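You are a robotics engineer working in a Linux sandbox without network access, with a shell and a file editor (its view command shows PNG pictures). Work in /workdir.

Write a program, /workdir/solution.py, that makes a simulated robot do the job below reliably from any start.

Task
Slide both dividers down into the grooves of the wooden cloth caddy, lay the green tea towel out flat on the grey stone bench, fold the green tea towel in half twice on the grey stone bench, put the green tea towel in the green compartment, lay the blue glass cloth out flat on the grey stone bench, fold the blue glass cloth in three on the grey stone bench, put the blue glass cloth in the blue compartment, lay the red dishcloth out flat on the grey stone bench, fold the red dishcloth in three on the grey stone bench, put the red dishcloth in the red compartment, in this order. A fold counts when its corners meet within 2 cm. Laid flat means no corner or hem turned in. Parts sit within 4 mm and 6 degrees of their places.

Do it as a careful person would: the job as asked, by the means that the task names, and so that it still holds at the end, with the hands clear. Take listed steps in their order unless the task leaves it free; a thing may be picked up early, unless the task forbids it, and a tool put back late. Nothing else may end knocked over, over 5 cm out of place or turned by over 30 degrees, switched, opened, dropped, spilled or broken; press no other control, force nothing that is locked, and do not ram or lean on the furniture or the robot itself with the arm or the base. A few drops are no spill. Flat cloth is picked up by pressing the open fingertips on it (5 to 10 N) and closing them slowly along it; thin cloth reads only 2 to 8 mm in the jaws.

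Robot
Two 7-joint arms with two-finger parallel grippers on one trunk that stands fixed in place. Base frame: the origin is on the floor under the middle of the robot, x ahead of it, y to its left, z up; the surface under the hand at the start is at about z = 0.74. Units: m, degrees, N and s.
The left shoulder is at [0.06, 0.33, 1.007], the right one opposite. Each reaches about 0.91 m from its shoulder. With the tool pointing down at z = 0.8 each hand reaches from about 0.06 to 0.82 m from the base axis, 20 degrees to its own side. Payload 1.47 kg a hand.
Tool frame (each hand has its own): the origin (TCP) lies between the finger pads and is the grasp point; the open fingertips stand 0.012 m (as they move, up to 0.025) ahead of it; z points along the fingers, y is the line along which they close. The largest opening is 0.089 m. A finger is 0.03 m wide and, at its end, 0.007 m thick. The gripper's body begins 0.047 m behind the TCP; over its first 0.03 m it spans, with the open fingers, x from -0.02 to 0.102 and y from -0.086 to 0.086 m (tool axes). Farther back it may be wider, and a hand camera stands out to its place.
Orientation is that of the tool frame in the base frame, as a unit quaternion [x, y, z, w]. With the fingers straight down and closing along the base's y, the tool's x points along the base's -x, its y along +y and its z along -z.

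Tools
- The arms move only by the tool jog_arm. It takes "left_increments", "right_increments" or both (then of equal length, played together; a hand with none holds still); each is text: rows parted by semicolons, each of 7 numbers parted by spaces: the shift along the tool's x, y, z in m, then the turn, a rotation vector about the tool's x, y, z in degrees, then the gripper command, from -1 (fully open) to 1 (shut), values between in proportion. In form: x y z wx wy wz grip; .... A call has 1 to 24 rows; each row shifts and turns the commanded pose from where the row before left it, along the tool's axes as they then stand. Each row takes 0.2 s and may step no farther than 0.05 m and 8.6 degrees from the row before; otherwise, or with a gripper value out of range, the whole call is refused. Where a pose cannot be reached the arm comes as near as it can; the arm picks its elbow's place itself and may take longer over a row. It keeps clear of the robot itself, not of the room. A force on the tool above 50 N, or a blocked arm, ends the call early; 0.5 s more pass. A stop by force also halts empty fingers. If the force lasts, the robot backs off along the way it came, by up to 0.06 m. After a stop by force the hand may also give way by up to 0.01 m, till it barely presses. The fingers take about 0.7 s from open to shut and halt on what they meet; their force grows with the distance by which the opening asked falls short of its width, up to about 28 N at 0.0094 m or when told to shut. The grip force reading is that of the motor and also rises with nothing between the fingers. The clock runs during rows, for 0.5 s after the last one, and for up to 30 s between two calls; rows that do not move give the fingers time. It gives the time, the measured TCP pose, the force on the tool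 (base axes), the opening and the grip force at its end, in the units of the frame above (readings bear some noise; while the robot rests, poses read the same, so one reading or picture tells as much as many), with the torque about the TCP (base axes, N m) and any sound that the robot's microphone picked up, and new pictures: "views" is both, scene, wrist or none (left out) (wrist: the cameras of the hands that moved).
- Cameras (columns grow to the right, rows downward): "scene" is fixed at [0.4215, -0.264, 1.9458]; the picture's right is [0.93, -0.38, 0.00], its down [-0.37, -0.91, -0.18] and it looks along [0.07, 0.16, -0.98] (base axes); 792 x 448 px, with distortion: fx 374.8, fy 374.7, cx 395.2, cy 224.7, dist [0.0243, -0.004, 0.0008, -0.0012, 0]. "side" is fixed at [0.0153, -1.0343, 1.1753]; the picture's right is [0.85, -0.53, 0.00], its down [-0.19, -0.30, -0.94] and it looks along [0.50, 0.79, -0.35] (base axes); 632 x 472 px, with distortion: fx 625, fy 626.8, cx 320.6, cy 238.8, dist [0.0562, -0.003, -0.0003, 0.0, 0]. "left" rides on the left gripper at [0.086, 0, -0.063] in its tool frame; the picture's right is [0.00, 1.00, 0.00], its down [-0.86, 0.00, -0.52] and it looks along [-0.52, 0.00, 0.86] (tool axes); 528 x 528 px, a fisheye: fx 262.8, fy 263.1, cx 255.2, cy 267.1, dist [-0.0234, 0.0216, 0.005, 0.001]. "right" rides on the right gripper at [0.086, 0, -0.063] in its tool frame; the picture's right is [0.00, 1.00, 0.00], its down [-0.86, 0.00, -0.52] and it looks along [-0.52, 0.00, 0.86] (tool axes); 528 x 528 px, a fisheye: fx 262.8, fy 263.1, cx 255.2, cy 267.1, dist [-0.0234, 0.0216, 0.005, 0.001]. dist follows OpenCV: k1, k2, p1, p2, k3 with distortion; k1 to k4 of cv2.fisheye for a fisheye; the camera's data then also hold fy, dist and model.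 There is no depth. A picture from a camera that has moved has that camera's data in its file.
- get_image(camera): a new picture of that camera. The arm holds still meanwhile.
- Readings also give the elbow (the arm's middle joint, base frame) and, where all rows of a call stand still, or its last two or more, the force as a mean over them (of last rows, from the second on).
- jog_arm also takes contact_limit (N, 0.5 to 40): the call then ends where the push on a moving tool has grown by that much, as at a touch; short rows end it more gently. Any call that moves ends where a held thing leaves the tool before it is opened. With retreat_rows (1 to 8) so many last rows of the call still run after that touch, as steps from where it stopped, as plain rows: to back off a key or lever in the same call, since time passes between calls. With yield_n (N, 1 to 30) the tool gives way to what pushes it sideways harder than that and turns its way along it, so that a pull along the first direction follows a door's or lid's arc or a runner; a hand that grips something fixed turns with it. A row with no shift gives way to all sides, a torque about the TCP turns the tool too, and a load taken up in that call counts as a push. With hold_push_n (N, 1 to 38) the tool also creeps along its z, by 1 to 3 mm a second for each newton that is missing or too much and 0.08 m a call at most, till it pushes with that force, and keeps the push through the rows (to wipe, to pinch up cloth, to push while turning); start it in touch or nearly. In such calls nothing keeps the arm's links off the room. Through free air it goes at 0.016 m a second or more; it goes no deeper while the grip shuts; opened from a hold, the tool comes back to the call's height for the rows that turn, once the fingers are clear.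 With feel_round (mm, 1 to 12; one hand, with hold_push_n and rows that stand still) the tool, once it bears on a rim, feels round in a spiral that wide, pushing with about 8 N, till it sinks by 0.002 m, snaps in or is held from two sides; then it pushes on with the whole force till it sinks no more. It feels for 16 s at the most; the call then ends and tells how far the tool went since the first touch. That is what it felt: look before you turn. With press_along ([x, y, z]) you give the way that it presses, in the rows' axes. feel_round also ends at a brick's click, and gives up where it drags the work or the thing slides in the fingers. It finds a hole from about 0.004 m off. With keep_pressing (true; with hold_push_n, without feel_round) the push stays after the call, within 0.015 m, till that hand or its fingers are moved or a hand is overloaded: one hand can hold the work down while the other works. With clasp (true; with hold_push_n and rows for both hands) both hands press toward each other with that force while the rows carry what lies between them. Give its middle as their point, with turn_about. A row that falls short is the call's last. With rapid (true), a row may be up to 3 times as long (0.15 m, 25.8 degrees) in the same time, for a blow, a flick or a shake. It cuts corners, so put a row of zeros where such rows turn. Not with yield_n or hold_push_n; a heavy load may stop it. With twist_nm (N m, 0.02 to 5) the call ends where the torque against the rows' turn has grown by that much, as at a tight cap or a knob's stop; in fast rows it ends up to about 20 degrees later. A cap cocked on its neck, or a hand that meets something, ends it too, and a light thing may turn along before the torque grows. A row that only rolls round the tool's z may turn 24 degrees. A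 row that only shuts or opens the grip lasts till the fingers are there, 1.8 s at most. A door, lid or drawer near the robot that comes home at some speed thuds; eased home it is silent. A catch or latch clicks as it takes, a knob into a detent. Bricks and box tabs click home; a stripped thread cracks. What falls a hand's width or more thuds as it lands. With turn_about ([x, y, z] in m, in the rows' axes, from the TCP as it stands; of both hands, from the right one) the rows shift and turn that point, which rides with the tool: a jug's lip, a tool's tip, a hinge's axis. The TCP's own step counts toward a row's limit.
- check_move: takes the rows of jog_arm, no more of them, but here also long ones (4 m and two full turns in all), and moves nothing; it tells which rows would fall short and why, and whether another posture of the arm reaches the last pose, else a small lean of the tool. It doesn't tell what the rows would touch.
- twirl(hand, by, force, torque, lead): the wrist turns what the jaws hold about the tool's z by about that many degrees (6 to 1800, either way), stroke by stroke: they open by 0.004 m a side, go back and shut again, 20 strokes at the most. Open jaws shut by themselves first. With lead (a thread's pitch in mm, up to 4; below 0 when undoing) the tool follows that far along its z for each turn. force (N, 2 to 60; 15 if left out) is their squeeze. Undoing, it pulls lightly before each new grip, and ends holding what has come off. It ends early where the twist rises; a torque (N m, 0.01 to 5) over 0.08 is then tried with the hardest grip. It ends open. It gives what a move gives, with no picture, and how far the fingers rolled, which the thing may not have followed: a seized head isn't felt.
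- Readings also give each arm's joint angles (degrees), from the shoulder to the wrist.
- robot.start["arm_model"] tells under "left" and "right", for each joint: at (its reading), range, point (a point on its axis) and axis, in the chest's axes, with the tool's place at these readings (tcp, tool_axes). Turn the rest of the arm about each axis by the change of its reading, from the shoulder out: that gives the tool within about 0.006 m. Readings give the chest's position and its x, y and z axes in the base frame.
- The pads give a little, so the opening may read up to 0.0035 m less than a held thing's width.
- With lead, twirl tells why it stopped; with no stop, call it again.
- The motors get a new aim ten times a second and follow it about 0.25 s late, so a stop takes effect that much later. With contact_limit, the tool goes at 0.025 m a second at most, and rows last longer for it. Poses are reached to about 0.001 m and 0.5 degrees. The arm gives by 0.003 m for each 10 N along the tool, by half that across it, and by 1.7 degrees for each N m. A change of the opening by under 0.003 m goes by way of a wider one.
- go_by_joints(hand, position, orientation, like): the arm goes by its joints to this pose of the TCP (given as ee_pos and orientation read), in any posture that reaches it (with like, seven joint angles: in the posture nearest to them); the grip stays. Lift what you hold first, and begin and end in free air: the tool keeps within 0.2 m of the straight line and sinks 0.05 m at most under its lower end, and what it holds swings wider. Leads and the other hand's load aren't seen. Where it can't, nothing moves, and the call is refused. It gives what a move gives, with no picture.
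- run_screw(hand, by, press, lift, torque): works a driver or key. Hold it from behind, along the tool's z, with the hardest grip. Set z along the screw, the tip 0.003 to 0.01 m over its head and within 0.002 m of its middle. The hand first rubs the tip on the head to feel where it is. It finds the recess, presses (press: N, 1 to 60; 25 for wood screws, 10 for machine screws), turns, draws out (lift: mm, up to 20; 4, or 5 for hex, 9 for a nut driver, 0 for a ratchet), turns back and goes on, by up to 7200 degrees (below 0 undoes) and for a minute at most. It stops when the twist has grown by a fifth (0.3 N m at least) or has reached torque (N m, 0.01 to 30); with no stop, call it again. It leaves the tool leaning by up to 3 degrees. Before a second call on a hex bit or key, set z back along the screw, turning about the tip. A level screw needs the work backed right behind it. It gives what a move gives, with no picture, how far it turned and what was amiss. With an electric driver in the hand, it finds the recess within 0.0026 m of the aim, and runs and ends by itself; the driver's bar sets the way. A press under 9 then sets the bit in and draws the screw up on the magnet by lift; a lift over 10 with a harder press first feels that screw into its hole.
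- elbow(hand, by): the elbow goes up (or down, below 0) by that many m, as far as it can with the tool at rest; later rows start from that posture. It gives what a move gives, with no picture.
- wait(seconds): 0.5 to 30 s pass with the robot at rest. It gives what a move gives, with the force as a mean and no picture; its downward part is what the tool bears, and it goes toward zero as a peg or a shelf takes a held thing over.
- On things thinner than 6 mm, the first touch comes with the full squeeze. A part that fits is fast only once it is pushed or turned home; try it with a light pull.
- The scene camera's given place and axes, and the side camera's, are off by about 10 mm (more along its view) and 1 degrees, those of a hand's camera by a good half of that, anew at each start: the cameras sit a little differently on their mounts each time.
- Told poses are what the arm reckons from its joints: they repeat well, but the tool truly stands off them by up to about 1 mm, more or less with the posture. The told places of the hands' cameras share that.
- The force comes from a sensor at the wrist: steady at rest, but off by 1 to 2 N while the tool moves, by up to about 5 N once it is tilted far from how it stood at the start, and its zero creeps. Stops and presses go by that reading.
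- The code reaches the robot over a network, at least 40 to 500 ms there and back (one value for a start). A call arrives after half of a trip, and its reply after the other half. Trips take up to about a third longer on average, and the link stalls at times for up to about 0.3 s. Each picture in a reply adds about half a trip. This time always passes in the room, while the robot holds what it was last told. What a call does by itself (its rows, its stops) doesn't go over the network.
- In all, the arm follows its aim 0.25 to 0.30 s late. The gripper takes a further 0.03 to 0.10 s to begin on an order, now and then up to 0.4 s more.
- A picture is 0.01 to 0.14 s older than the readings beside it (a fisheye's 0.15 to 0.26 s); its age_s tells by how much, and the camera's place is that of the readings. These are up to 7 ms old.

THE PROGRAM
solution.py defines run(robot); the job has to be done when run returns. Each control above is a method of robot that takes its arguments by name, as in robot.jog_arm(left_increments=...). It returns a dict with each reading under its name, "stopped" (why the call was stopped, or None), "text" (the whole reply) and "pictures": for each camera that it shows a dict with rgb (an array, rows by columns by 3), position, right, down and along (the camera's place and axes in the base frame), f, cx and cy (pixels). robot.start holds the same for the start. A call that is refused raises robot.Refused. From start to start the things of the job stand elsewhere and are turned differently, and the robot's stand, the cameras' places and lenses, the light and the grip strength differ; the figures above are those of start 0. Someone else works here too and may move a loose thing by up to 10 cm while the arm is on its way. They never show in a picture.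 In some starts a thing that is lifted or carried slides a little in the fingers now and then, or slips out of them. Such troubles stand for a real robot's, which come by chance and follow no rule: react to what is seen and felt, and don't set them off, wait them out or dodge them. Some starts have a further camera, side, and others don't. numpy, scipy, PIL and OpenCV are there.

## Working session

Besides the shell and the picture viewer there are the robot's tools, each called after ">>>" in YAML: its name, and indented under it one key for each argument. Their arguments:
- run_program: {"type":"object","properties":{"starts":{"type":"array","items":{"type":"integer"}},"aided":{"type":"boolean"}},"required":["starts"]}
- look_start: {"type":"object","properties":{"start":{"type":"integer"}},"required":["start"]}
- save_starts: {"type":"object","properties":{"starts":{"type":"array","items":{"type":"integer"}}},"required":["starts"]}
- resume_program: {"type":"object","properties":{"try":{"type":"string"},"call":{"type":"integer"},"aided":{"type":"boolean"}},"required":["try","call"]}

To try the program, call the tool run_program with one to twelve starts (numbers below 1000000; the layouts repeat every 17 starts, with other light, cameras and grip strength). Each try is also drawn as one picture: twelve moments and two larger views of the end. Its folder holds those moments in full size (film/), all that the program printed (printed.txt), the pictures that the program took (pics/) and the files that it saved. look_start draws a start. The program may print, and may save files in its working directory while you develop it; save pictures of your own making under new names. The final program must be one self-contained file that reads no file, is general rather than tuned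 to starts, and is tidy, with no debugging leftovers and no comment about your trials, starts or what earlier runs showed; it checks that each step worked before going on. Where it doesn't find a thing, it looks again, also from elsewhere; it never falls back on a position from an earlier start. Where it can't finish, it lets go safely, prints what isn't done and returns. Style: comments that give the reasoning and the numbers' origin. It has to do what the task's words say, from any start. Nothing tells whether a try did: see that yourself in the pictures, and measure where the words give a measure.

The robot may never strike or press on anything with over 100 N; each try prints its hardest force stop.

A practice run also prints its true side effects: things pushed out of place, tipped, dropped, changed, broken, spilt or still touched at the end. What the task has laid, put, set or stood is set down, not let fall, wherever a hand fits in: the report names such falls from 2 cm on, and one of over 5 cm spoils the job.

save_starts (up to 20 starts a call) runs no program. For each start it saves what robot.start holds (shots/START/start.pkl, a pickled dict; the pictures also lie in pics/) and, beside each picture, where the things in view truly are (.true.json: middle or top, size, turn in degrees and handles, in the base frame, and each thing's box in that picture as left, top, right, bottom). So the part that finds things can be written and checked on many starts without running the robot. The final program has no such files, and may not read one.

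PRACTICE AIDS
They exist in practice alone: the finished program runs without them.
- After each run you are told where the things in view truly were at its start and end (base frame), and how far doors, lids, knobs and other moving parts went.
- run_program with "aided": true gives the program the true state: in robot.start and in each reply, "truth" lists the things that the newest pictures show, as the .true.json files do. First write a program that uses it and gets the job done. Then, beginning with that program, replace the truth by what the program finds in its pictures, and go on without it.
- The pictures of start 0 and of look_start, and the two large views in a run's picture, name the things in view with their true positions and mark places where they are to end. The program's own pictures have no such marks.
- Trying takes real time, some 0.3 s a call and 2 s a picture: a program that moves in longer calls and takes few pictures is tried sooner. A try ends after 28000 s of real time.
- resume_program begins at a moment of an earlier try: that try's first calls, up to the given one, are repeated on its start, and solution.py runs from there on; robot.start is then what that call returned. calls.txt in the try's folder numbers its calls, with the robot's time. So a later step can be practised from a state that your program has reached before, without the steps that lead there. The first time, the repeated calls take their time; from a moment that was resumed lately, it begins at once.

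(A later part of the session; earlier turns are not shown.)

View /tmp/m.png

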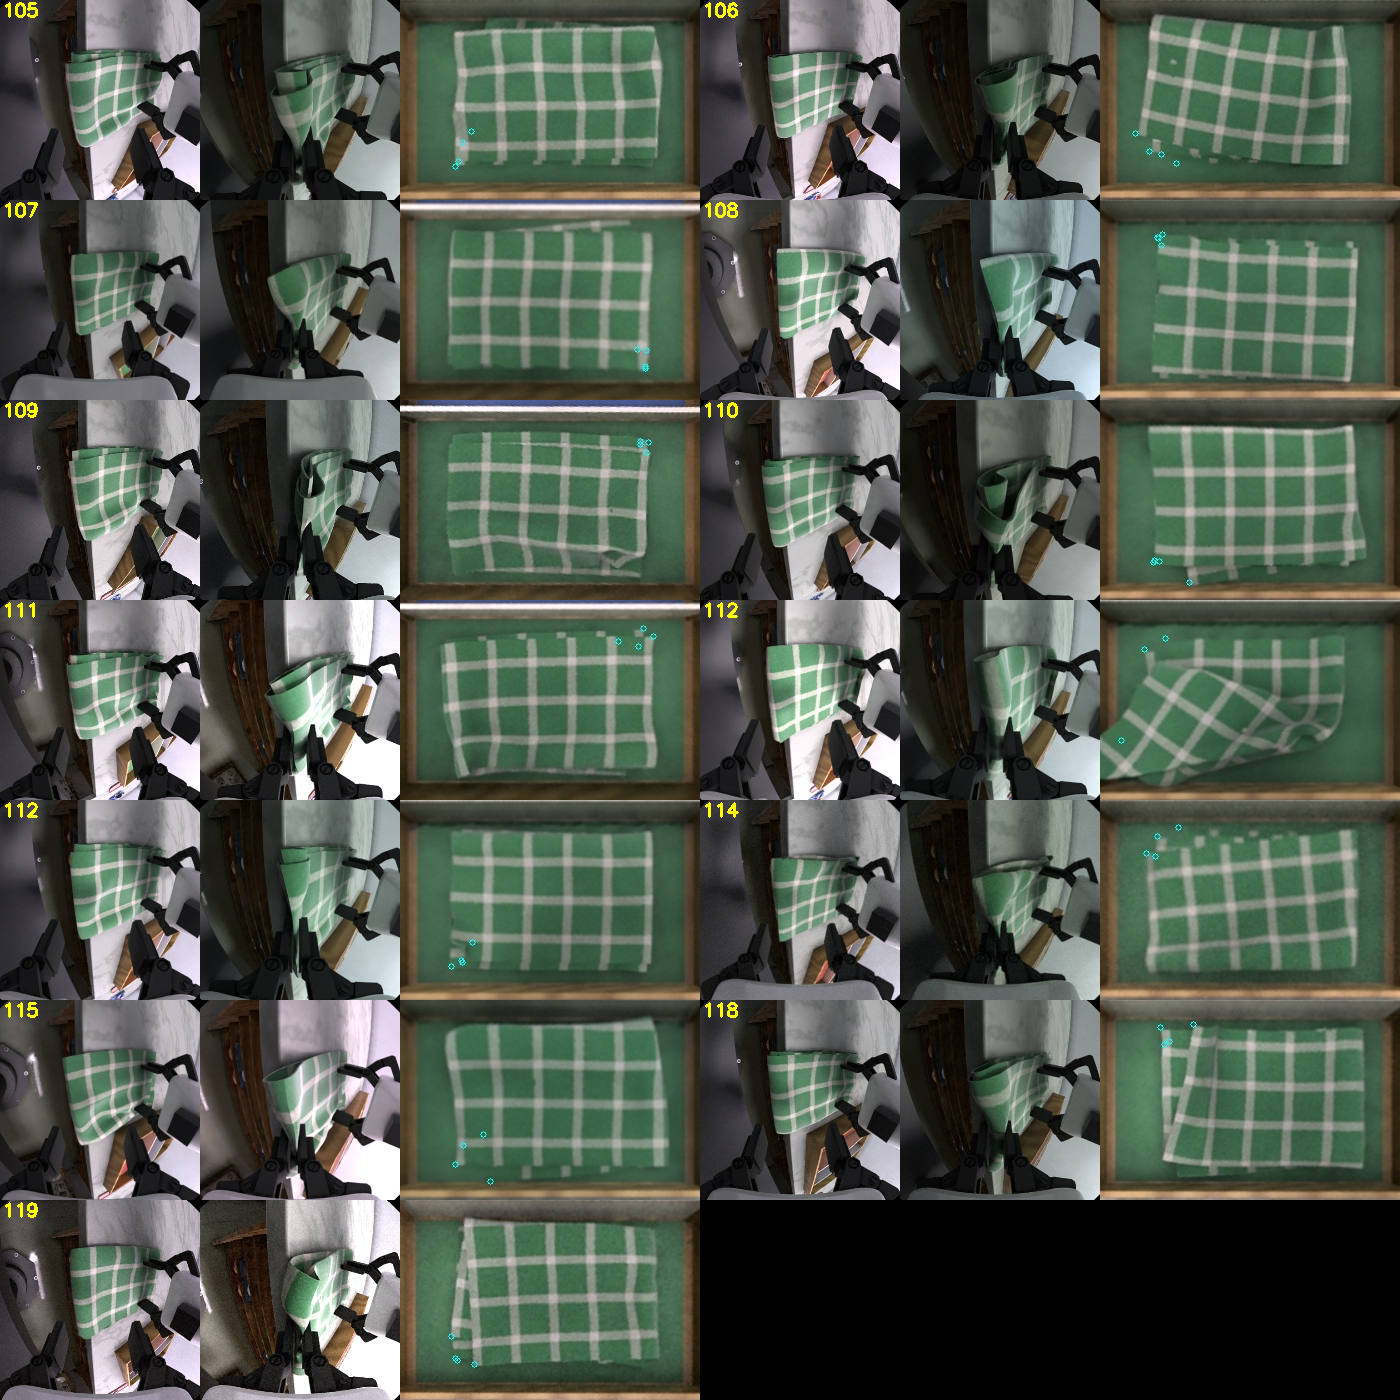

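```bash
cd /workdir/dev; wc -l src/*; ls
```

```text
   340 src/a_motion.py
    90 src/b_vision.py
   260 src/c_caddy.py
   157 src/d_outline.py
   131 src/e_work.py
   225 src/f_dividers.py
   310 src/g_hands.py
   300 src/h_cloth.py
   208 src/i_fold.py
    60 src/j_job.py
  2081 total
b58.py
b60.py
base0.py
build.py
crop.py
devlog.py
dry.sh
e1.py
e2.py
e3.py
e4.py
e5.py
e6.py
e7.py
e8.py
ear.py
ed.py
fake.py
fake2.py
fg.py
flatset.py
fz.py
gath.py
kin0.py
lay.py
lg.py
lib.py
m3.py
mk.py
mont.py
mont2.py
mz.py
p0.py
p1.py
pat.py
pitch.py
res.py
rlib.py
show.sh
src
src_old1
src_old2
src_old3
st.sh
stops.sh
t.py
tg.py
tipdata.py
tools.py
trk.py
two.py
wr.py
wr2.py
wr3.py
x1.py
x10.py
x11.py
x12.py
x13.py
x14.py
x2.py
x3.py
x4.py
x5.py
x6.py
x7.py
x8.py
x9.py
xlib.py
```

```bash
cd /workdir/dev; cat src/i_fold.py
```

```text
# ---------------------------------------------------------------- folding and stowing

# (part of the way, part of the height) for laying down what hangs. It starts level, to drag the foot out.
LANDING = [(np.sin(a) ** 1.3, np.cos(a) ** 1.3) for a in np.radians(np.linspace(0, 90, 9))]
ONE_HAND_TURN = 8  # turned farther by one hand, a long strip would bend


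class Folder(Cloth):
    """Single layers are folded by their creases, since a hem that is carried over in a pinch stays turned back.
    A pinch from above misses lower layers, so folded cloth is taken by one end, over the bench's edge."""

    def push(self, frame, length, width, goal, turn):
        """Slide the cloth, whose length runs along the frame, as far toward its goal as the hands can in one go.
        A long one needs both hands to turn as a whole."""
        choices = either_hand(Hold(frame.centre, frame.yaw + 90, 0.08, 90 if width > 0.1 else 30))
        if length > 0.3 and abs(turn) > ONE_HAND_TURN:
            spots = np.array([(0.35, 0), (0.25, 0)] if width < 0.2 else [(0.35, 0), (0.25, 0.3), (0.25, -0.3), (0, 0.35)]) * [length, width]
            choices = [{h: Hold(frame.to_base(SIDE[h] * spot), frame.yaw, 0.06, 90) for h in HANDS} for spot in (*spots, *-spots)]
        for part in (1, 0.5, 0.25):
            try:
                self.place = frame.centre + part * (goal - frame.centre)
                self.work.slide(choices, frame.centre, self.place, part * turn)
                return self.see()
            except NoRoom:
                pass
        raise Trouble("the hands cannot slide it")

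    def square_up(self, outline, *crease):
        """Slide the cloth till its long side runs across the lane and both hands reach the crease, and pull it square."""
        w = self.work
        pulls = 0
        for _ in range(8):
            quad, frame = Quad(outline), outline.box()[0]
            turn = wrap(90 - frame.yaw, 90 if self.long == self.short else 180)
            placed = abs(turn) < 18 and (quad.corners.min(axis=0) > [w.front + 0.01, w.lane_right() + 0.01]).all()
            poses = placed and self.crease_poses(quad, *crease)
            if not poses:
                outline = self.push(frame, self.long, self.short, self.work_place(self.long), turn)
            elif np.ptp(quad.diagonals) > 0.007 and pulls < 3 and self.unskew(quad):
                outline, pulls = self.see(), pulls + 1
            else:
                DEV.result(self, "before", quad=quad, extra=("skew", mm(np.ptp(quad.diagonals))))  #DEV
                return poses
        raise Trouble("the hands have no room on the crease")

    def unskew(self, quad):
        """Limp cloth keeps whatever skew it has, and its corners would miss each other by as much.
        So the hands bear on the ends of the shorter diagonal and draw them apart. Tells whether they had room."""
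        w = self.work
        ends = sorted(quad.corners[quad.diagonals.argmin()::2], key=lambda corner: -corner[1])
        along = unit(ends[0] - ends[1])
        way = {h: SIDE[h] * (np.ptp(quad.diagonals) / 4 + 0.001) * along for h in HANDS}
        for inset in (0.035, 0.06):
            plan = w.pair_plan({h: Hold(end - SIDE[h] * inset * along, bearing(along), 0.015, 90, way=way[h]) for h, end in zip(HANDS, ends)})
            if plan:
                DEV.log("UNSKEW", mm(np.diff(quad.diagonals)), "true", DEV.skew(self), inset)  #DEV
                w.touch_down(plan[1], 5)
                w.move(*[{h: w.pose(h).shifted(at(way[h], 0)) for h in HANDS}] * 2, speed=0.02, hold_push_n=5)
                w.back_off(HANDS)
                return True
        return False

    def crease_poses(self, quad, part, gap):
        """How both hands pinch the line that lies this part of the way from the near side to the far."""
        near_right, far_right, far_left, near_left = quad.corners
        ends = {"right": near_right + part * (far_right - near_right), "left": near_left + part * (far_left - near_left)}
        along = unit(ends["left"] - ends["right"])
        for inset in (0.018, 0.03):
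            plan = self.work.pair_plan({h: Hold(ends[h] - SIDE[h] * inset * along, bearing(along), gap, 0) for h in HANDS})
            if plan:
                DEV.log("CREASE", inset, {h[0]: (round(p.yaw), round(norm(p.lean))) for h, p in plan[1].items()})  #DEV
                return plan[1], across(along)
        return None

    def lay_off(self, hands, forward):
        """Let go so that what stands between the fingers topples forward."""
        w = self.work
        w.move({h: w.pose(h).but(gap=0.02).shifted(UP * 0.006) for h in hands})
        w.set_gap({h: 0.02 for h in hands})
        w.carry(*({h: w.pose(h).shifted(at(0.03 * forward, up)) for h in hands} for up in (0.012, 0.08)), speed=0.12)

    def halve(self, outline):
        """Lift the cloth by its long middle line, and trail it down with the halves hanging together."""
        w = self.work
        poses, forward = self.square_up(outline, 0.512, 0.04)
        w.pinch(poses)
        now = {h: w.pose(h) for h in HANDS}
        hang = (self.short - max(w.gathered[h] for h in HANDS)) / 2 + 0.005
        end = (now["left"].tip[0] + now["right"].tip[0]) / 2 - 0.46
        start = end - hang - 0.055

        def both(ahead, height):
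            return {h: aloft(p.tip[:2] + ahead * forward, height, p.yaw, p.lean) for h, p in now.items()}

        w.carry(both(0.3 * start, hang + 0.02), both(start, hang + 0.03), speed=0.12)
        w.check_hold(HANDS)
        DEV.hanging(self, forward)  #DEV
        w.carry(*(both(start + (end - start) * ahead, 0.008 + (hang + 0.004) * up) for ahead, up in LANDING), speed=0.1)
        self.place = (now["left"].tip[:2] + now["right"].tip[:2]) / 2 + (end - hang / 2) * forward
        self.lay_off(HANDS, forward)
        return self.check_fold(self.long, self.short / 2)

    def take_end(self, outline, length, width):
        """Push a folded cloth over the bench's edge and grip that end."""
        w = self.work
        y = max(w.lane_right() + width / 2 + 0.025, 0.02)
        for _ in range(3):
            frame = outline.box()[0]
            if abs(frame.yaw) < (ONE_HAND_TURN if length > 0.3 else 15) and abs(frame.centre[1] - y) < 0.05:
                break
            outline = self.push(frame, length, width, np.array([max(w.front + length / 2 + 0.02, 0.44), y + 0.02]), -frame.yaw)
            keep = DEV.picks; DEV.result(self, "slid", outline); DEV.picks = keep  #DEV
        frame, size = outline.box()
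        # It stops early, since a white hem does not show in the outline, and an end that has drooped stays so.
        goal = np.array([w.front - OVERHANG + 0.008 + size[0] / 2, y])
        w.slide([{"left": Hold(frame.to_base([0.15 - size[0] / 2, 0]), frame.yaw, min(0.08, width - 0.03), 15)}], frame.centre, goal, -frame.yaw, stay=True)
        DEV.folder = self  #DEV
        w.scoop(y, self.colour)
        w.back_off(["left"])
        w.check_hold(["right"])

    def halve_again(self, outline):
        """Carry one end of the strip over onto the other. Up and down at 45 degrees, the part that is
        in the air always hangs plumb, and does not pull at the part that lies."""
        w = self.work
        self.take_end(outline, self.long, self.short / 2)
        start = w.pose("right").tip[:2]
        # Sliding bends a strip a little, so its far end is looked at again.
        w.travel({"left": w.viewpoint("left", start + [0.8 * self.long, 0.03], 0.29, 270)})
        outline = find_cloth(w.look("left"), self.colour, w)
        if outline is None:
            raise Trouble("the far end of the cloth does not show")
        far = Quad(outline).corners[1:3].mean(axis=0)
        DEV.log("FAR", mm(far - [w.front - OVERHANG + self.long + 0.004, start[1]]), "quad", mm(Quad(outline).corners - start), "true", mm(DEV.corners(self)[:, :2] - start)); DEV.draw(outline, "_far", Quad(outline).corners)  #DEV
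        w.travel({"left": w.aside("left", [0, -0.1])})
        end = np.array([w.front - OVERHANG + self.long - BITE + 0.006, far[1]])
        top = 0.5 * norm(end - start)
        way = ((0.2, 0.4, 15), (0.42, 0.85, 0), (0.58, 0.85, 0), (0.8, 0.45, -15), (0.95, 0.15, -30), (1, 0.0, -30))
        w.carry(*({"right": aloft(start + part * (end - start), 0.015 + height * top, 270, (lean, 0))} for part, height, lean in way), speed=0.1)
        w.check_hold(["right"])
        DEV.track(self)  #DEV
        DEV.snap("right", "flip")  #DEV
        self.lay_off(["right"], unit(end - start))
        self.place = (start + 3 * far) / 4
        return self.check_fold(self.long / 2, self.short / 2)

    def fold_in_three(self, outline):
        """Lift the line one third in from the far hem and carry it over the near hem: a zigzag of three layers."""
        w = self.work
        gap = 0.04
        poses, forward = self.square_up(outline, 2 / 3, gap)
        w.pinch(poses, {h: forward for h in HANDS})
        now = {h: w.pose(h) for h in HANDS}
        way = 2 / 3 * self.long - 0.75 * gap + 0.006
        top, taut = 0.056, DEV.pick("taut", (0.0, 0.002))
        w.carry(*({h: aloft(p.tip[:2] + way * (1 - np.cos(np.pi * k)) / 2 * forward - SIDE[h] * taut * across(forward), 0.003 + 0.009 * k + top * np.sin(np.pi * k), p.yaw, p.lean)
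                   for h, p in now.items()} for k in np.linspace(0.1, 1, 10)), speed=0.1)
        self.place = self.place + self.long / 3 * forward
        DEV.log("ZEND", w.force("left"), w.force("right")); DEV.snap("left", "zend"); DEV.snap("right", "zend"); DEV.log("ZTRUE", DEV.miss(self, ""))  #DEV
        self.lay_off(HANDS, forward)
        return self.check_fold(self.long, self.short / 3)

    def check_fold(self, length, width):
        """Layers that do not meet make the packet larger than one of them."""
        outline = self.see()
        excess = outline.box()[1] - [length, width]
        DEV.result(self, f"fold{length*1000:.0f}x{width*1000:.0f}", outline, extra=("excess", mm(excess), "wavy", round(waviness(outline.dye, outline.mask), 1)))  #DEV
        if np.abs(excess).max() > 0.021 or waviness(outline.dye, outline.mask) > 16:
            raise Trouble("the fold came out crooked")
        return outline

    def fold(self, outline):
        return self.halve_again(self.halve(outline)) if self.colour == "green" else self.fold_in_three(outline)

    def stow(self, outline):
        """Let the packet hang by one end, and draw it down into its compartment."""
        w = self.work
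        length, width = (self.long / 2, self.short / 2) if self.colour == "green" else (self.long, self.short / 3)
        self.in_compartment()
        self.take_end(outline, length, width)
        w.travel({"left": w.aside("left", [0, -0.1])})
        hang = length - BITE
        tip = w.pose("right").tip[:2]
        w.carry(*({"right": aloft(tip + [ahead * hang, 0], up * (hang + 0.08), 270, (lean, 0))}
                  for ahead, up, lean in ((0.08, 0.2, 30), (0.3, 0.5, 10), (0.7, 0.75, 0), (0.8, 1, 0))), speed=0.12)
        w.check_hold(["right"])
        DEV.track(self)  #DEV
        goal = w.caddy.to_base([0, COMPARTMENTS[self.colour][0]])
        inward = w.caddy.u * -np.sign(w.caddy.u @ [0.5, 1])
        yaw = 225 + wrap(bearing(inward) + 90 - 225, 180)

        def along(ahead, height, lean=0.0):
            return {"right": aloft(goal + ahead * inward, height, yaw, -lean * inward)}

        # A foot that lands upright is run over and tucked in. One that is drawn in over the rim can only trail.
        wall, end = -CADDY_HALF[0], hang - length / 2 - 0.007
        w.carry(along(wall - 0.03, hang + 0.08), along(wall - 0.03, hang + 0.02), speed=0.15)
        DEV.track(self)  #DEV
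        w.carry(along(wall + 0.045, hang - 0.005), along(wall + 0.07, hang - 0.09, 10), along(end - 0.03, 0.04, 28), along(end, 0.028, 33), speed=0.1)
        w.check_hold(["right"])
        DEV.snap("right", "laid"); DEV.track(self)  #DEV
        w.slip_out(inward)
        lines = self.in_compartment()
        DEV.stowed(self, lines)  #DEV
        # The outermost white line may lie one stripe, 30 mm, in from each edge.
        excess = np.ptp(np.percentile(lines, [1, 99], axis=0), axis=0) - [length, width] if len(lines) > 300 else -np.ones(2)
        if excess.min() < -0.05 or excess.max() > 0.025:
            raise Trouble("it does not lie folded in its compartment")
```

```bash
cd /workdir/dev; cat src/g_hands.py
```

```text
# ---------------------------------------------------------------- handling cloth

PITCHES = (0, -10, 10, -20, 20, -30, -40)  # the other way the camera would soon reach the bench
FIRM_GAP = 0.0017  # less in the jaws is a shred of hem, which will slip out
OVERHANG = 0.022  # so much cloth juts out over an edge and droops only 5 mm
BITE = 0.018  # and so much of that comes between the pads
TIP_EDGE = 0.011  # half the width of a fingertip


class Hold:
    """Where to pinch: the spot, the bearing of the ridge that the jaws raise, and their opening.
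    way is a shift along the bench for which the hand must have room too."""

    def __init__(self, xy, ridge, gap=0.04, leeway=22, floor=BENCH_Z, way=None):
        self.xy, self.ridge, self.gap, self.leeway, self.floor = np.array(xy, float), ridge, gap, leeway, floor
        self.stations = [np.zeros(3)] if way is None else [np.zeros(3), at(way, 0)]


def corner_hold(tip, leeway=22, way=None):
    """A ridge along the bisector can be smoothed out again, whereas one across it leaves a dog's ear."""
    return Hold(tip.xy - 0.024 * heading(tip.outward), tip.outward, leeway=leeway, way=way)


def either_hand(hold):
    return [{hand: hold} for hand in HANDS]


def resting(xy, yaw, pitch, gap, floor=BENCH_Z):
    """Both fingertips on the floor. Pitched, they touch with their edges on the wrist's side."""
    return tip_pose(at(xy, floor + TIP_EDGE * abs(np.sin(np.radians(pitch)))), yaw, pitch * heading(yaw), gap)


def aloft(xy, height, yaw, lean=(0.0, 0.0)):
    """Shut fingertips at this height over the bench."""
    return tip_pose(at(xy, BENCH_Z + height), yaw, lean)


def parted(poses, up, away):
    """The hands raised, and the right one drawn away from the left."""
    return {h: pose.shifted([0, -away * (h == "right"), up]) for h, pose in poses.items()}


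class Hands(Workplace):
    """The moves with which cloth is looked at, picked up and put down."""

    def __init__(self, robot):
        super().__init__(robot)
        self.gathered = {}  # how much cloth each hand's last pinch drew together

    def lane_right(self):
        """The lane is the free bench that both hands reach: from this y, beside the caddy, to the wall."""
        return float(self.caddy.to_base(CADDY_HALF * CORNERS)[:, 1].max())

    def lane_middle(self, width):
        """The best y for the middle of something this wide: as near to the robot's middle as there is room."""
        least, most = self.lane_right() + 0.05 + width / 2, self.left_wall - 0.07 - width / 2
        return max(least, 0.03) if least < most else (least + most) / 2

    def travel(self, goals, *then):
        """Bring empty hands to their goals by the first way that has room."""
        def raised(poses, apart):
            out = {}
            for h, pose in poses.items():
                p = [min(pose.p[0], self.back - 0.13), min(pose.p[1] + SIDE[h] * apart, self.left_wall - 0.13), max(pose.p[2], 0.9)]
                out[h] = self.within_reach(h, pose.but(p=p, lean=(0, 0)))
            return out

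        now = {h: self.pose(h) for h in goals}
        ways = [[], [raised(goals, 0.06)], *([raised(now, apart), raised(goals, apart)] for apart in (0.06, 0.2, 0.35))]
        # Hands that are close together have to part before either of them turns.
        ways += [[parted(now, 0.06, 0), parted(now, 0.06, 0.16), *way, parted(goals, 0, 0.16)] for way in ways[3:]]
        for way in ways:
            try:
                return self.move(*self.eased(self.track([*way, goals], 0.22))[1:-1], goals, *then)
            except NoRoom:
                pass
        raise NoRoom("the hands find no way there")

    def straighten(self):
        for hand in HANDS:
            pose = self.pose(hand)
            if norm(self.body(hand, pose)[0][-1] - self.read[hand + "_elbow"]) > 0.035 or abs(self.read[hand + "_joint angles"][2]) > 25:
                self.swing(hand, pose)

    def aside(self, hand, xy):
        """Where a hand waits while the other one works at xy."""
        if hand == "right":
            return Pose([0.42, min(xy[1] - 0.42, -0.25), 0.98], 170, gap=0.04)
        if xy[1] < self.left_wall - 0.42:
            return Pose([0.49, self.left_wall - 0.13, 1.03], 265, gap=0.04)
        return Pose([0.41, self.left_wall - 0.13, 1.3], 255, gap=0.04)

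    def look_down(self, xy, height=0.31):
        """A view of the bench around xy from the left hand, with the right one drawn aside."""
        xy = np.clip(xy, [0.48, -0.2], [self.back - 0.14, self.left_wall - 0.1])
        self.travel({"left": self.viewpoint("left", xy, height, 270), "right": self.aside("right", xy)})
        self.straighten()
        return self.look("left")

    def lane_views(self):
        return [self.look_down([self.front + 0.28, y], 0.38) for y in (self.lane_right() + 0.15, self.left_wall - 0.16)]

    def look_right(self, xy, height=0.3):
        """A view of the bench around xy from the right hand, beyond the lane."""
        self.travel({"left": self.aside("left", [0, min(xy[1], -0.1)])})
        self.rise("right", 0.92)
        self.swing("right", self.viewpoint("right", xy, height, self.middle_yaw("right", xy) - 30))
        return self.look("right")

    def pinch_poses(self, hand, hold):
        """(cost, pose) of the ways in which a hand can take a hold, best first. The hand may only
        pitch about the closing line, since both fingertips have to bear on the bench."""
        options = []
        for twist in (t for t in (0, 22, -22, 45, -45, 68, -68, 90) if abs(t) <= hold.leeway):
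            for yaw in self.yaws(hand, hold.xy, hold.ridge + twist, slack=17):
                for pitch in PITCHES:
                    pose = resting(hold.xy + TIP_EDGE * np.sign(pitch) * heading(yaw), yaw, pitch, hold.gap, hold.floor)
                    if all(self.can_land(hand, pose.shifted(by), hold.floor > BENCH_Z) for by in hold.stations):
                        cost = (twist / 40) ** 2 + abs(pitch) / 12 + (abs(yaw - self.middle_yaw(hand, hold.xy)) / 170) ** 3
                        options.append((cost, pose))
        return sorted(options, key=lambda option: option[0])

    def fits(self, hand, pose, in_caddy=False):
        """Whether a hand on the bench keeps off the walls and the caddy."""
        centres, radii = self.body(hand, pose)
        room = np.r_[self.from_caddy(centres[:2]) + in_caddy, self.room_around(centres[2:])]
        return min((room - radii).min(), self.elbow_room(hand, centres)) > 0.004

    def can_land(self, hand, pose, in_caddy=False):
        above = pose.shifted(UP * 0.06)
        return self.reaches(hand, above) and self.fits(hand, pose, in_caddy) and self.fits(hand, above, in_caddy)

    def can_part(self, poses):
        return all(self.clearance(parted(poses, *by)) > 0.004 for by in ((0, 0), (0.06, 0), (0.06, 0.05), (0.06, 0.1)))

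    def pair_plan(self, holds, extra_cost=lambda hand, pose: 0.0):
        """(cost, poses) of the cheapest way to take {hand: Hold} with room between the hands, or None."""
        options = {h: sorted(((c + extra_cost(h, p), p) for c, p in self.pinch_poses(h, holds[h])), key=lambda x: x[0])[:20] for h in HANDS}
        pairs = sorted(((a + b, {"left": p, "right": q}) for a, p in options["left"] for b, q in options["right"]), key=lambda x: x[0])
        return next(((cost, poses) for cost, poses in pairs[:120]
                     if self.can_part(poses) and self.can_part({h: p.shifted(holds[h].stations[-1]) for h, p in poses.items()})), None)

    def touch_down(self, poses, newtons, rows=4, height=0.06):
        self.travel(*(parted(poses, z, 0) for z in (height, 0.025, 0.012, 0.006)))
        self.press({h: [p.gap] * rows for h, p in poses.items()}, newtons)

    def close_on(self, hands, newtons, still=None):
        """Close the fingers slowly along the cloth that they bear on."""
        gaps = {h: self.asked_gap[h] for h in hands}
        steps = int(min(gaps.values()) / 0.0036)  # steps under 3 mm would go by way of a wider opening
        # Rubbing on the bench can halt the fingers, and they then squeeze only 9.4 mm farther.
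        # So the order to shut comes when they are all but there, and again if they still end slack.
        self.press({h: [*np.linspace(gap, 0.004, steps)[1:], 0] for h, gap in gaps.items()}, newtons, still)
        first = {h: (self.gap(h), self.read[h + "_finger_force"]) for h in hands}  #DEV
        slack = [h for h in hands if self.holds(h) and self.read[h + "_finger_force"] < 15]
        if slack:
            self.press({h: [self.gap(h) + 0.002, 0] for h in slack}, 3)
        DEV.log("PINCH", newtons, " ".join(f"{h[0]} {gaps[h]*1000:.0f} p{norm(self.pose(h).lean):.0f} {first[h][0]*1000:.1f}/{first[h][1]:.0f} ={self.gap(h)*1000:.1f}" for h in hands))  #DEV
        self.gathered.update(gaps)

    def pinch(self, poses, still=None):
        """Press the open fingertips on the cloth and close them, wider each time that they miss."""
        for height, least in ((0.06, FIRM_GAP), (0.025, FIRM_GAP), (0.025, EMPTY_GAP)):
            self.touch_down(poses, 8, height=height)
            self.close_on(poses, 8, still)
            poses = {h: p.opened(p.gap + 0.008) for h, p in poses.items() if self.gap(h) < least}
            if not poses:
                return
            self.set_gap({h: p.gap for h, p in poses.items()})
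        raise Trouble("the fingers did not catch the cloth")

    def press(self, gaps, newtons, still=None):
        """Bear on the bench while the fingers go through these openings. With still ({hand: plan direction})
        a hand moves along, so that the cloth stays where it is on that side of it."""
        rows = {}
        for hand in gaps:
            pose = self.pose(hand)
            side = at(still[hand] if still else (0, 0), 0)
            drift = -0.5 * abs(pose.axes[:, 1] @ unit(side)) * pose.axes.T @ side
            rows[hand] = [(drift * change, np.zeros(3), gap) for gap, change in zip(gaps[hand], np.diff([pose.gap, *gaps[hand]]))]
            rows[hand][-1] = (np.zeros(3), *rows[hand][-1][1:])  # a row without a shift waits for the fingers
        self.play(rows, hold_push_n=newtons)

    def slide_plans(self, hand, hold, way):
        """(cost, poses) of the ways in which a hand can go along with a hold. way: the cloth's frames."""
        spots = [frame.to_base(way[0].to_own(hold.xy)) for frame in way]
        yaws = [y for t in range(-60, 91, 30) if abs(t) <= hold.leeway for y in self.yaws(hand, hold.xy, hold.ridge + t, slack=15)]
        plans = []
        for yaw, wanted in itertools.product(yaws, (0, -20, 20)):
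            roll = max(abs(yaw + frame.yaw - self.middle_yaw(hand, xy)) for frame, xy in zip(way, spots))
            poses = []
            for frame, xy in zip(way, spots) if roll < 160 else ():
                options = (resting(xy, yaw + frame.yaw, pitch, hold.gap) for pitch in sorted(PITCHES, key=lambda p: abs(p - wanted)))
                poses.append(next((p for p in options if self.can_land(hand, p)), None))
                if poses[-1] is None:
                    break
            if poses and poses[-1]:
                plans.append((max(norm(p.lean) for p in poses) / 12 + (roll / 170) ** 3 + abs(wrap(yaw - hold.ridge, 180)) / 200, poses))
        return plans

    def slide(self, choices, middle, goal, turn=0.0, stay=False):
        """Push a cloth about on the bench, so that it turns while its middle goes to goal. choices: the
        {hand: Hold} to pick from. Cloth grips cloth better than stone, so all of it follows, folds and all."""
        count = int(max(norm(goal - middle) / 0.04, abs(turn) / 12)) + 2
        way = [Frame(*(middle + part * (goal - middle)), part * turn) for part in np.linspace(0, 1, count)]
        plans = [(sum(cost for cost, _ in picked), [dict(zip(holds, poses)) for poses in zip(*(poses for _, poses in picked))])
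                 for holds in choices for picked in itertools.product(*(self.slide_plans(h, holds[h], way) for h in holds))]
        track = next((track for _, track in sorted(plans, key=lambda plan: plan[0])
                      if len(track[0]) == 1 or all(self.can_part(poses) for poses in (track[0], *track[:0:-1]))), None)
        if track is None:
            DEV.log("NO SLIDE", middle, goal, turn, [{h[0]: (x[h].xy, len(self.slide_plans(h, x[h], way))) for h in x} for x in choices])  #DEV
            raise NoRoom("the hands cannot slide it there")
        for idle in set(HANDS) - set(track[0]):
            self.travel({idle: self.aside(idle, max((poses[OTHER[idle]].p for poses in track), key=lambda p: SIDE[idle] * p[1]))})
        self.touch_down(track[0], 5)
        sunk = {h: self.pose(h).p - pose.p for h, pose in track[0].items()}
        self.move(*({h: p.shifted(sunk[h]) for h, p in poses.items()} for poses in track[1:]), speed=0.12, hold_push_n=5)
        if not stay:
            self.back_off(sunk)

    def overhang(self, y, colour):
        """How far the cloth juts out, by its dye and its white lines against the shade under the bench."""
        grid = Grid((self.front - 0.06, y - 0.02), (self.front + 0.03, y + 0.02), BENCH_Z + 0.001, 0.001)
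        rgb = self.look("right").sample(grid.points)
        level = np.median(rgb[-25:].max(axis=-1))
        cloth = (tint(rgb, colour) > 0.14) & (rgb.max(axis=-1) > 0.5 * level) | (rgb.max(axis=-1) > 0.8 * level)
        DEV.img("end", np.hstack([rgb, 255 * cloth[..., None].repeat(3, -1)]).repeat(3, 0).repeat(3, 1))  #DEV
        bare = ndimage.uniform_filter1d(cloth.mean(axis=1), 5) < 0.35
        return self.front - grid.xy[bare, 0, 0].max(initial=0)

    def scoop(self, y, colour):
        """The left hand bears on a packet and feeds its end out over the bench's front edge, and the right one
        grips all the layers there.

        The lower finger passes under it as flat as the robot's own base plate allows. Cloth buckles rather
        than slide up the pad, so the finger then rises and levels out about the spot on which the end rests.
        """
        def under(ahead, up, tilt, depth=0.021, gap=0.062):
            along, upper = (np.array([np.cos(a), 0, np.sin(a)]) for a in np.radians([tilt - 90, tilt]))
            return tip_pose([self.front - OVERHANG + ahead, y, BENCH_Z + up] + depth * along + gap / 2 * upper, 270, (tilt, 0), gap)

        self.travel({"right": under(0, 0, 32, -0.06)})
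        self.swing("right", under(0, 0, 32, -0.06))
        seen = self.overhang(y, colour)
        if abs(seen - OVERHANG) > 0.03:
            raise Trouble("the end of the cloth is not at the edge")
        for _ in range(2):
            pin = self.pose("left")
            self.go("left", *[pin.shifted([seen - OVERHANG, 0, 0])] * 2, speed=0.03, hold_push_n=5)
            DEV.log("SCOOP overhang", mm(seen), mm(pin.p[0] - self.pose("left").p[0]))  #DEV
            if seen > 0.005:
                break
            seen = self.overhang(y, colour)  # against the stone, the end did not show
        DEV.snap("right", "scoop0"); DEV.track(DEV.folder)  #DEV
        self.go("right", *(under(-0.007, -0.005, 32, depth) for depth in (0, 0.013, 0.021)), speed=0.12)
        self.go("right", under(-0.002, -0.004, 32), under(-0.002, 0.005, 38, gap=0.052), under(-0.001, 0.014, 46, gap=0.042),
                *(under(0.003, 0.022, 51, gap=gap) for gap in np.linspace(0.032, 0.004, 7)), speed=0.05)
        self.set_gap({"right": 0.0})
        DEV.log("SCOOP first", round(self.gap("right") * 1000, 1), self.read["right_finger_force"])  #DEV
        if self.holds("right") and self.read["right_finger_force"] < 15:  # halted by the first, loose touch
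            self.play({"right": [(np.zeros(3), np.zeros(3), gap) for gap in (self.gap("right") + 0.002, 0.0)]})
        DEV.snap("right", "scoop3"); DEV.log("SCOOP", round(self.gap("right") * 1000, 1), self.read["right_finger_force"], self.force("right")); DEV.track(DEV.folder)  #DEV

    def slip_out(self, forward):
        """Let go of an end: the upper finger lifts off, then the lower one slips out from under it."""
        pose = self.pose("right")
        upper = pose.axes[:, 1] * -np.sign(pose.axes[:2, 1] @ forward)
        wide = [pose.opened(gap).shifted(upper * (gap - 0.004) / 2) for gap in (0.008, 0.016, 0.024, 0.032, 0.032)]
        out = at(0.012 * forward, 0) - 0.035 * pose.axes[:, 2]
        self.go("right", *wide, wide[-1].shifted(out), wide[-1].shifted(out + UP * 0.05), speed=0.08)

    def check_hold(self, hands):
        if not all(self.holds(h) for h in hands):
            raise Trouble("it has slipped out of the fingers")

    def let_go(self, hands, gap=0.04):
        self.set_gap({h: gap for h in hands})
        self.back_off(hands)

    def smooth_off(self, hands, still=None, beyond=0.016):
        """Undo a pinch: the cloth keeps its creases unless the fingers rub them out as they open."""
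        self.press({h: [0] * 4 + [*np.linspace(0, self.gathered[h] + beyond, 9)] for h in hands}, 4, still)
        self.back_off(hands)

    def back_off(self, hands):
        self.carry({h: self.pose(h).shifted(UP * 0.07) for h in hands}, speed=0.15)

    def trail(self, poses_at, length, start, end):
        """Lay down what hangs by this length over start, drawing it to end.

        The way down is flattest where the foot lands, so that the foot is dragged out and not run over.
        """
        along = unit(end - start)
        way = [(start + 0.02 * along, length), (start + 0.11 * along, length - 0.045), (end - 0.04 * along, 0.02), (end, 0.004)]
        self.carry(*(poses_at(xy, height) for xy, height in way), speed=0.18)

    def put_down(self):
        """After a mishap: set down whatever is in the fingers, well inside the bench's edges."""
        for hand in HANDS:
            if self.asked_gap[hand] == 0 and not self.holds(hand):
                self.set_gap({hand: 0.04})
        now = {h: self.pose(h) for h in HANDS if self.holds(h)}
        if not now:
            return
        tips = np.array([pose.tip for pose in now.values()])
        if tips[:, 2].max() > BENCH_Z + 0.02:
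            inward = np.maximum([self.front + 0.16, self.lane_right() + 0.06] - tips[:, :2].min(axis=0), 0)
            self.carry({h: p.shifted(at(inward, 0)) for h, p in now.items()},
                       {h: aloft(p.tip[:2] + inward, 0.01, p.yaw) for h, p in now.items()}, speed=0.15)
        self.smooth_off(now)
```

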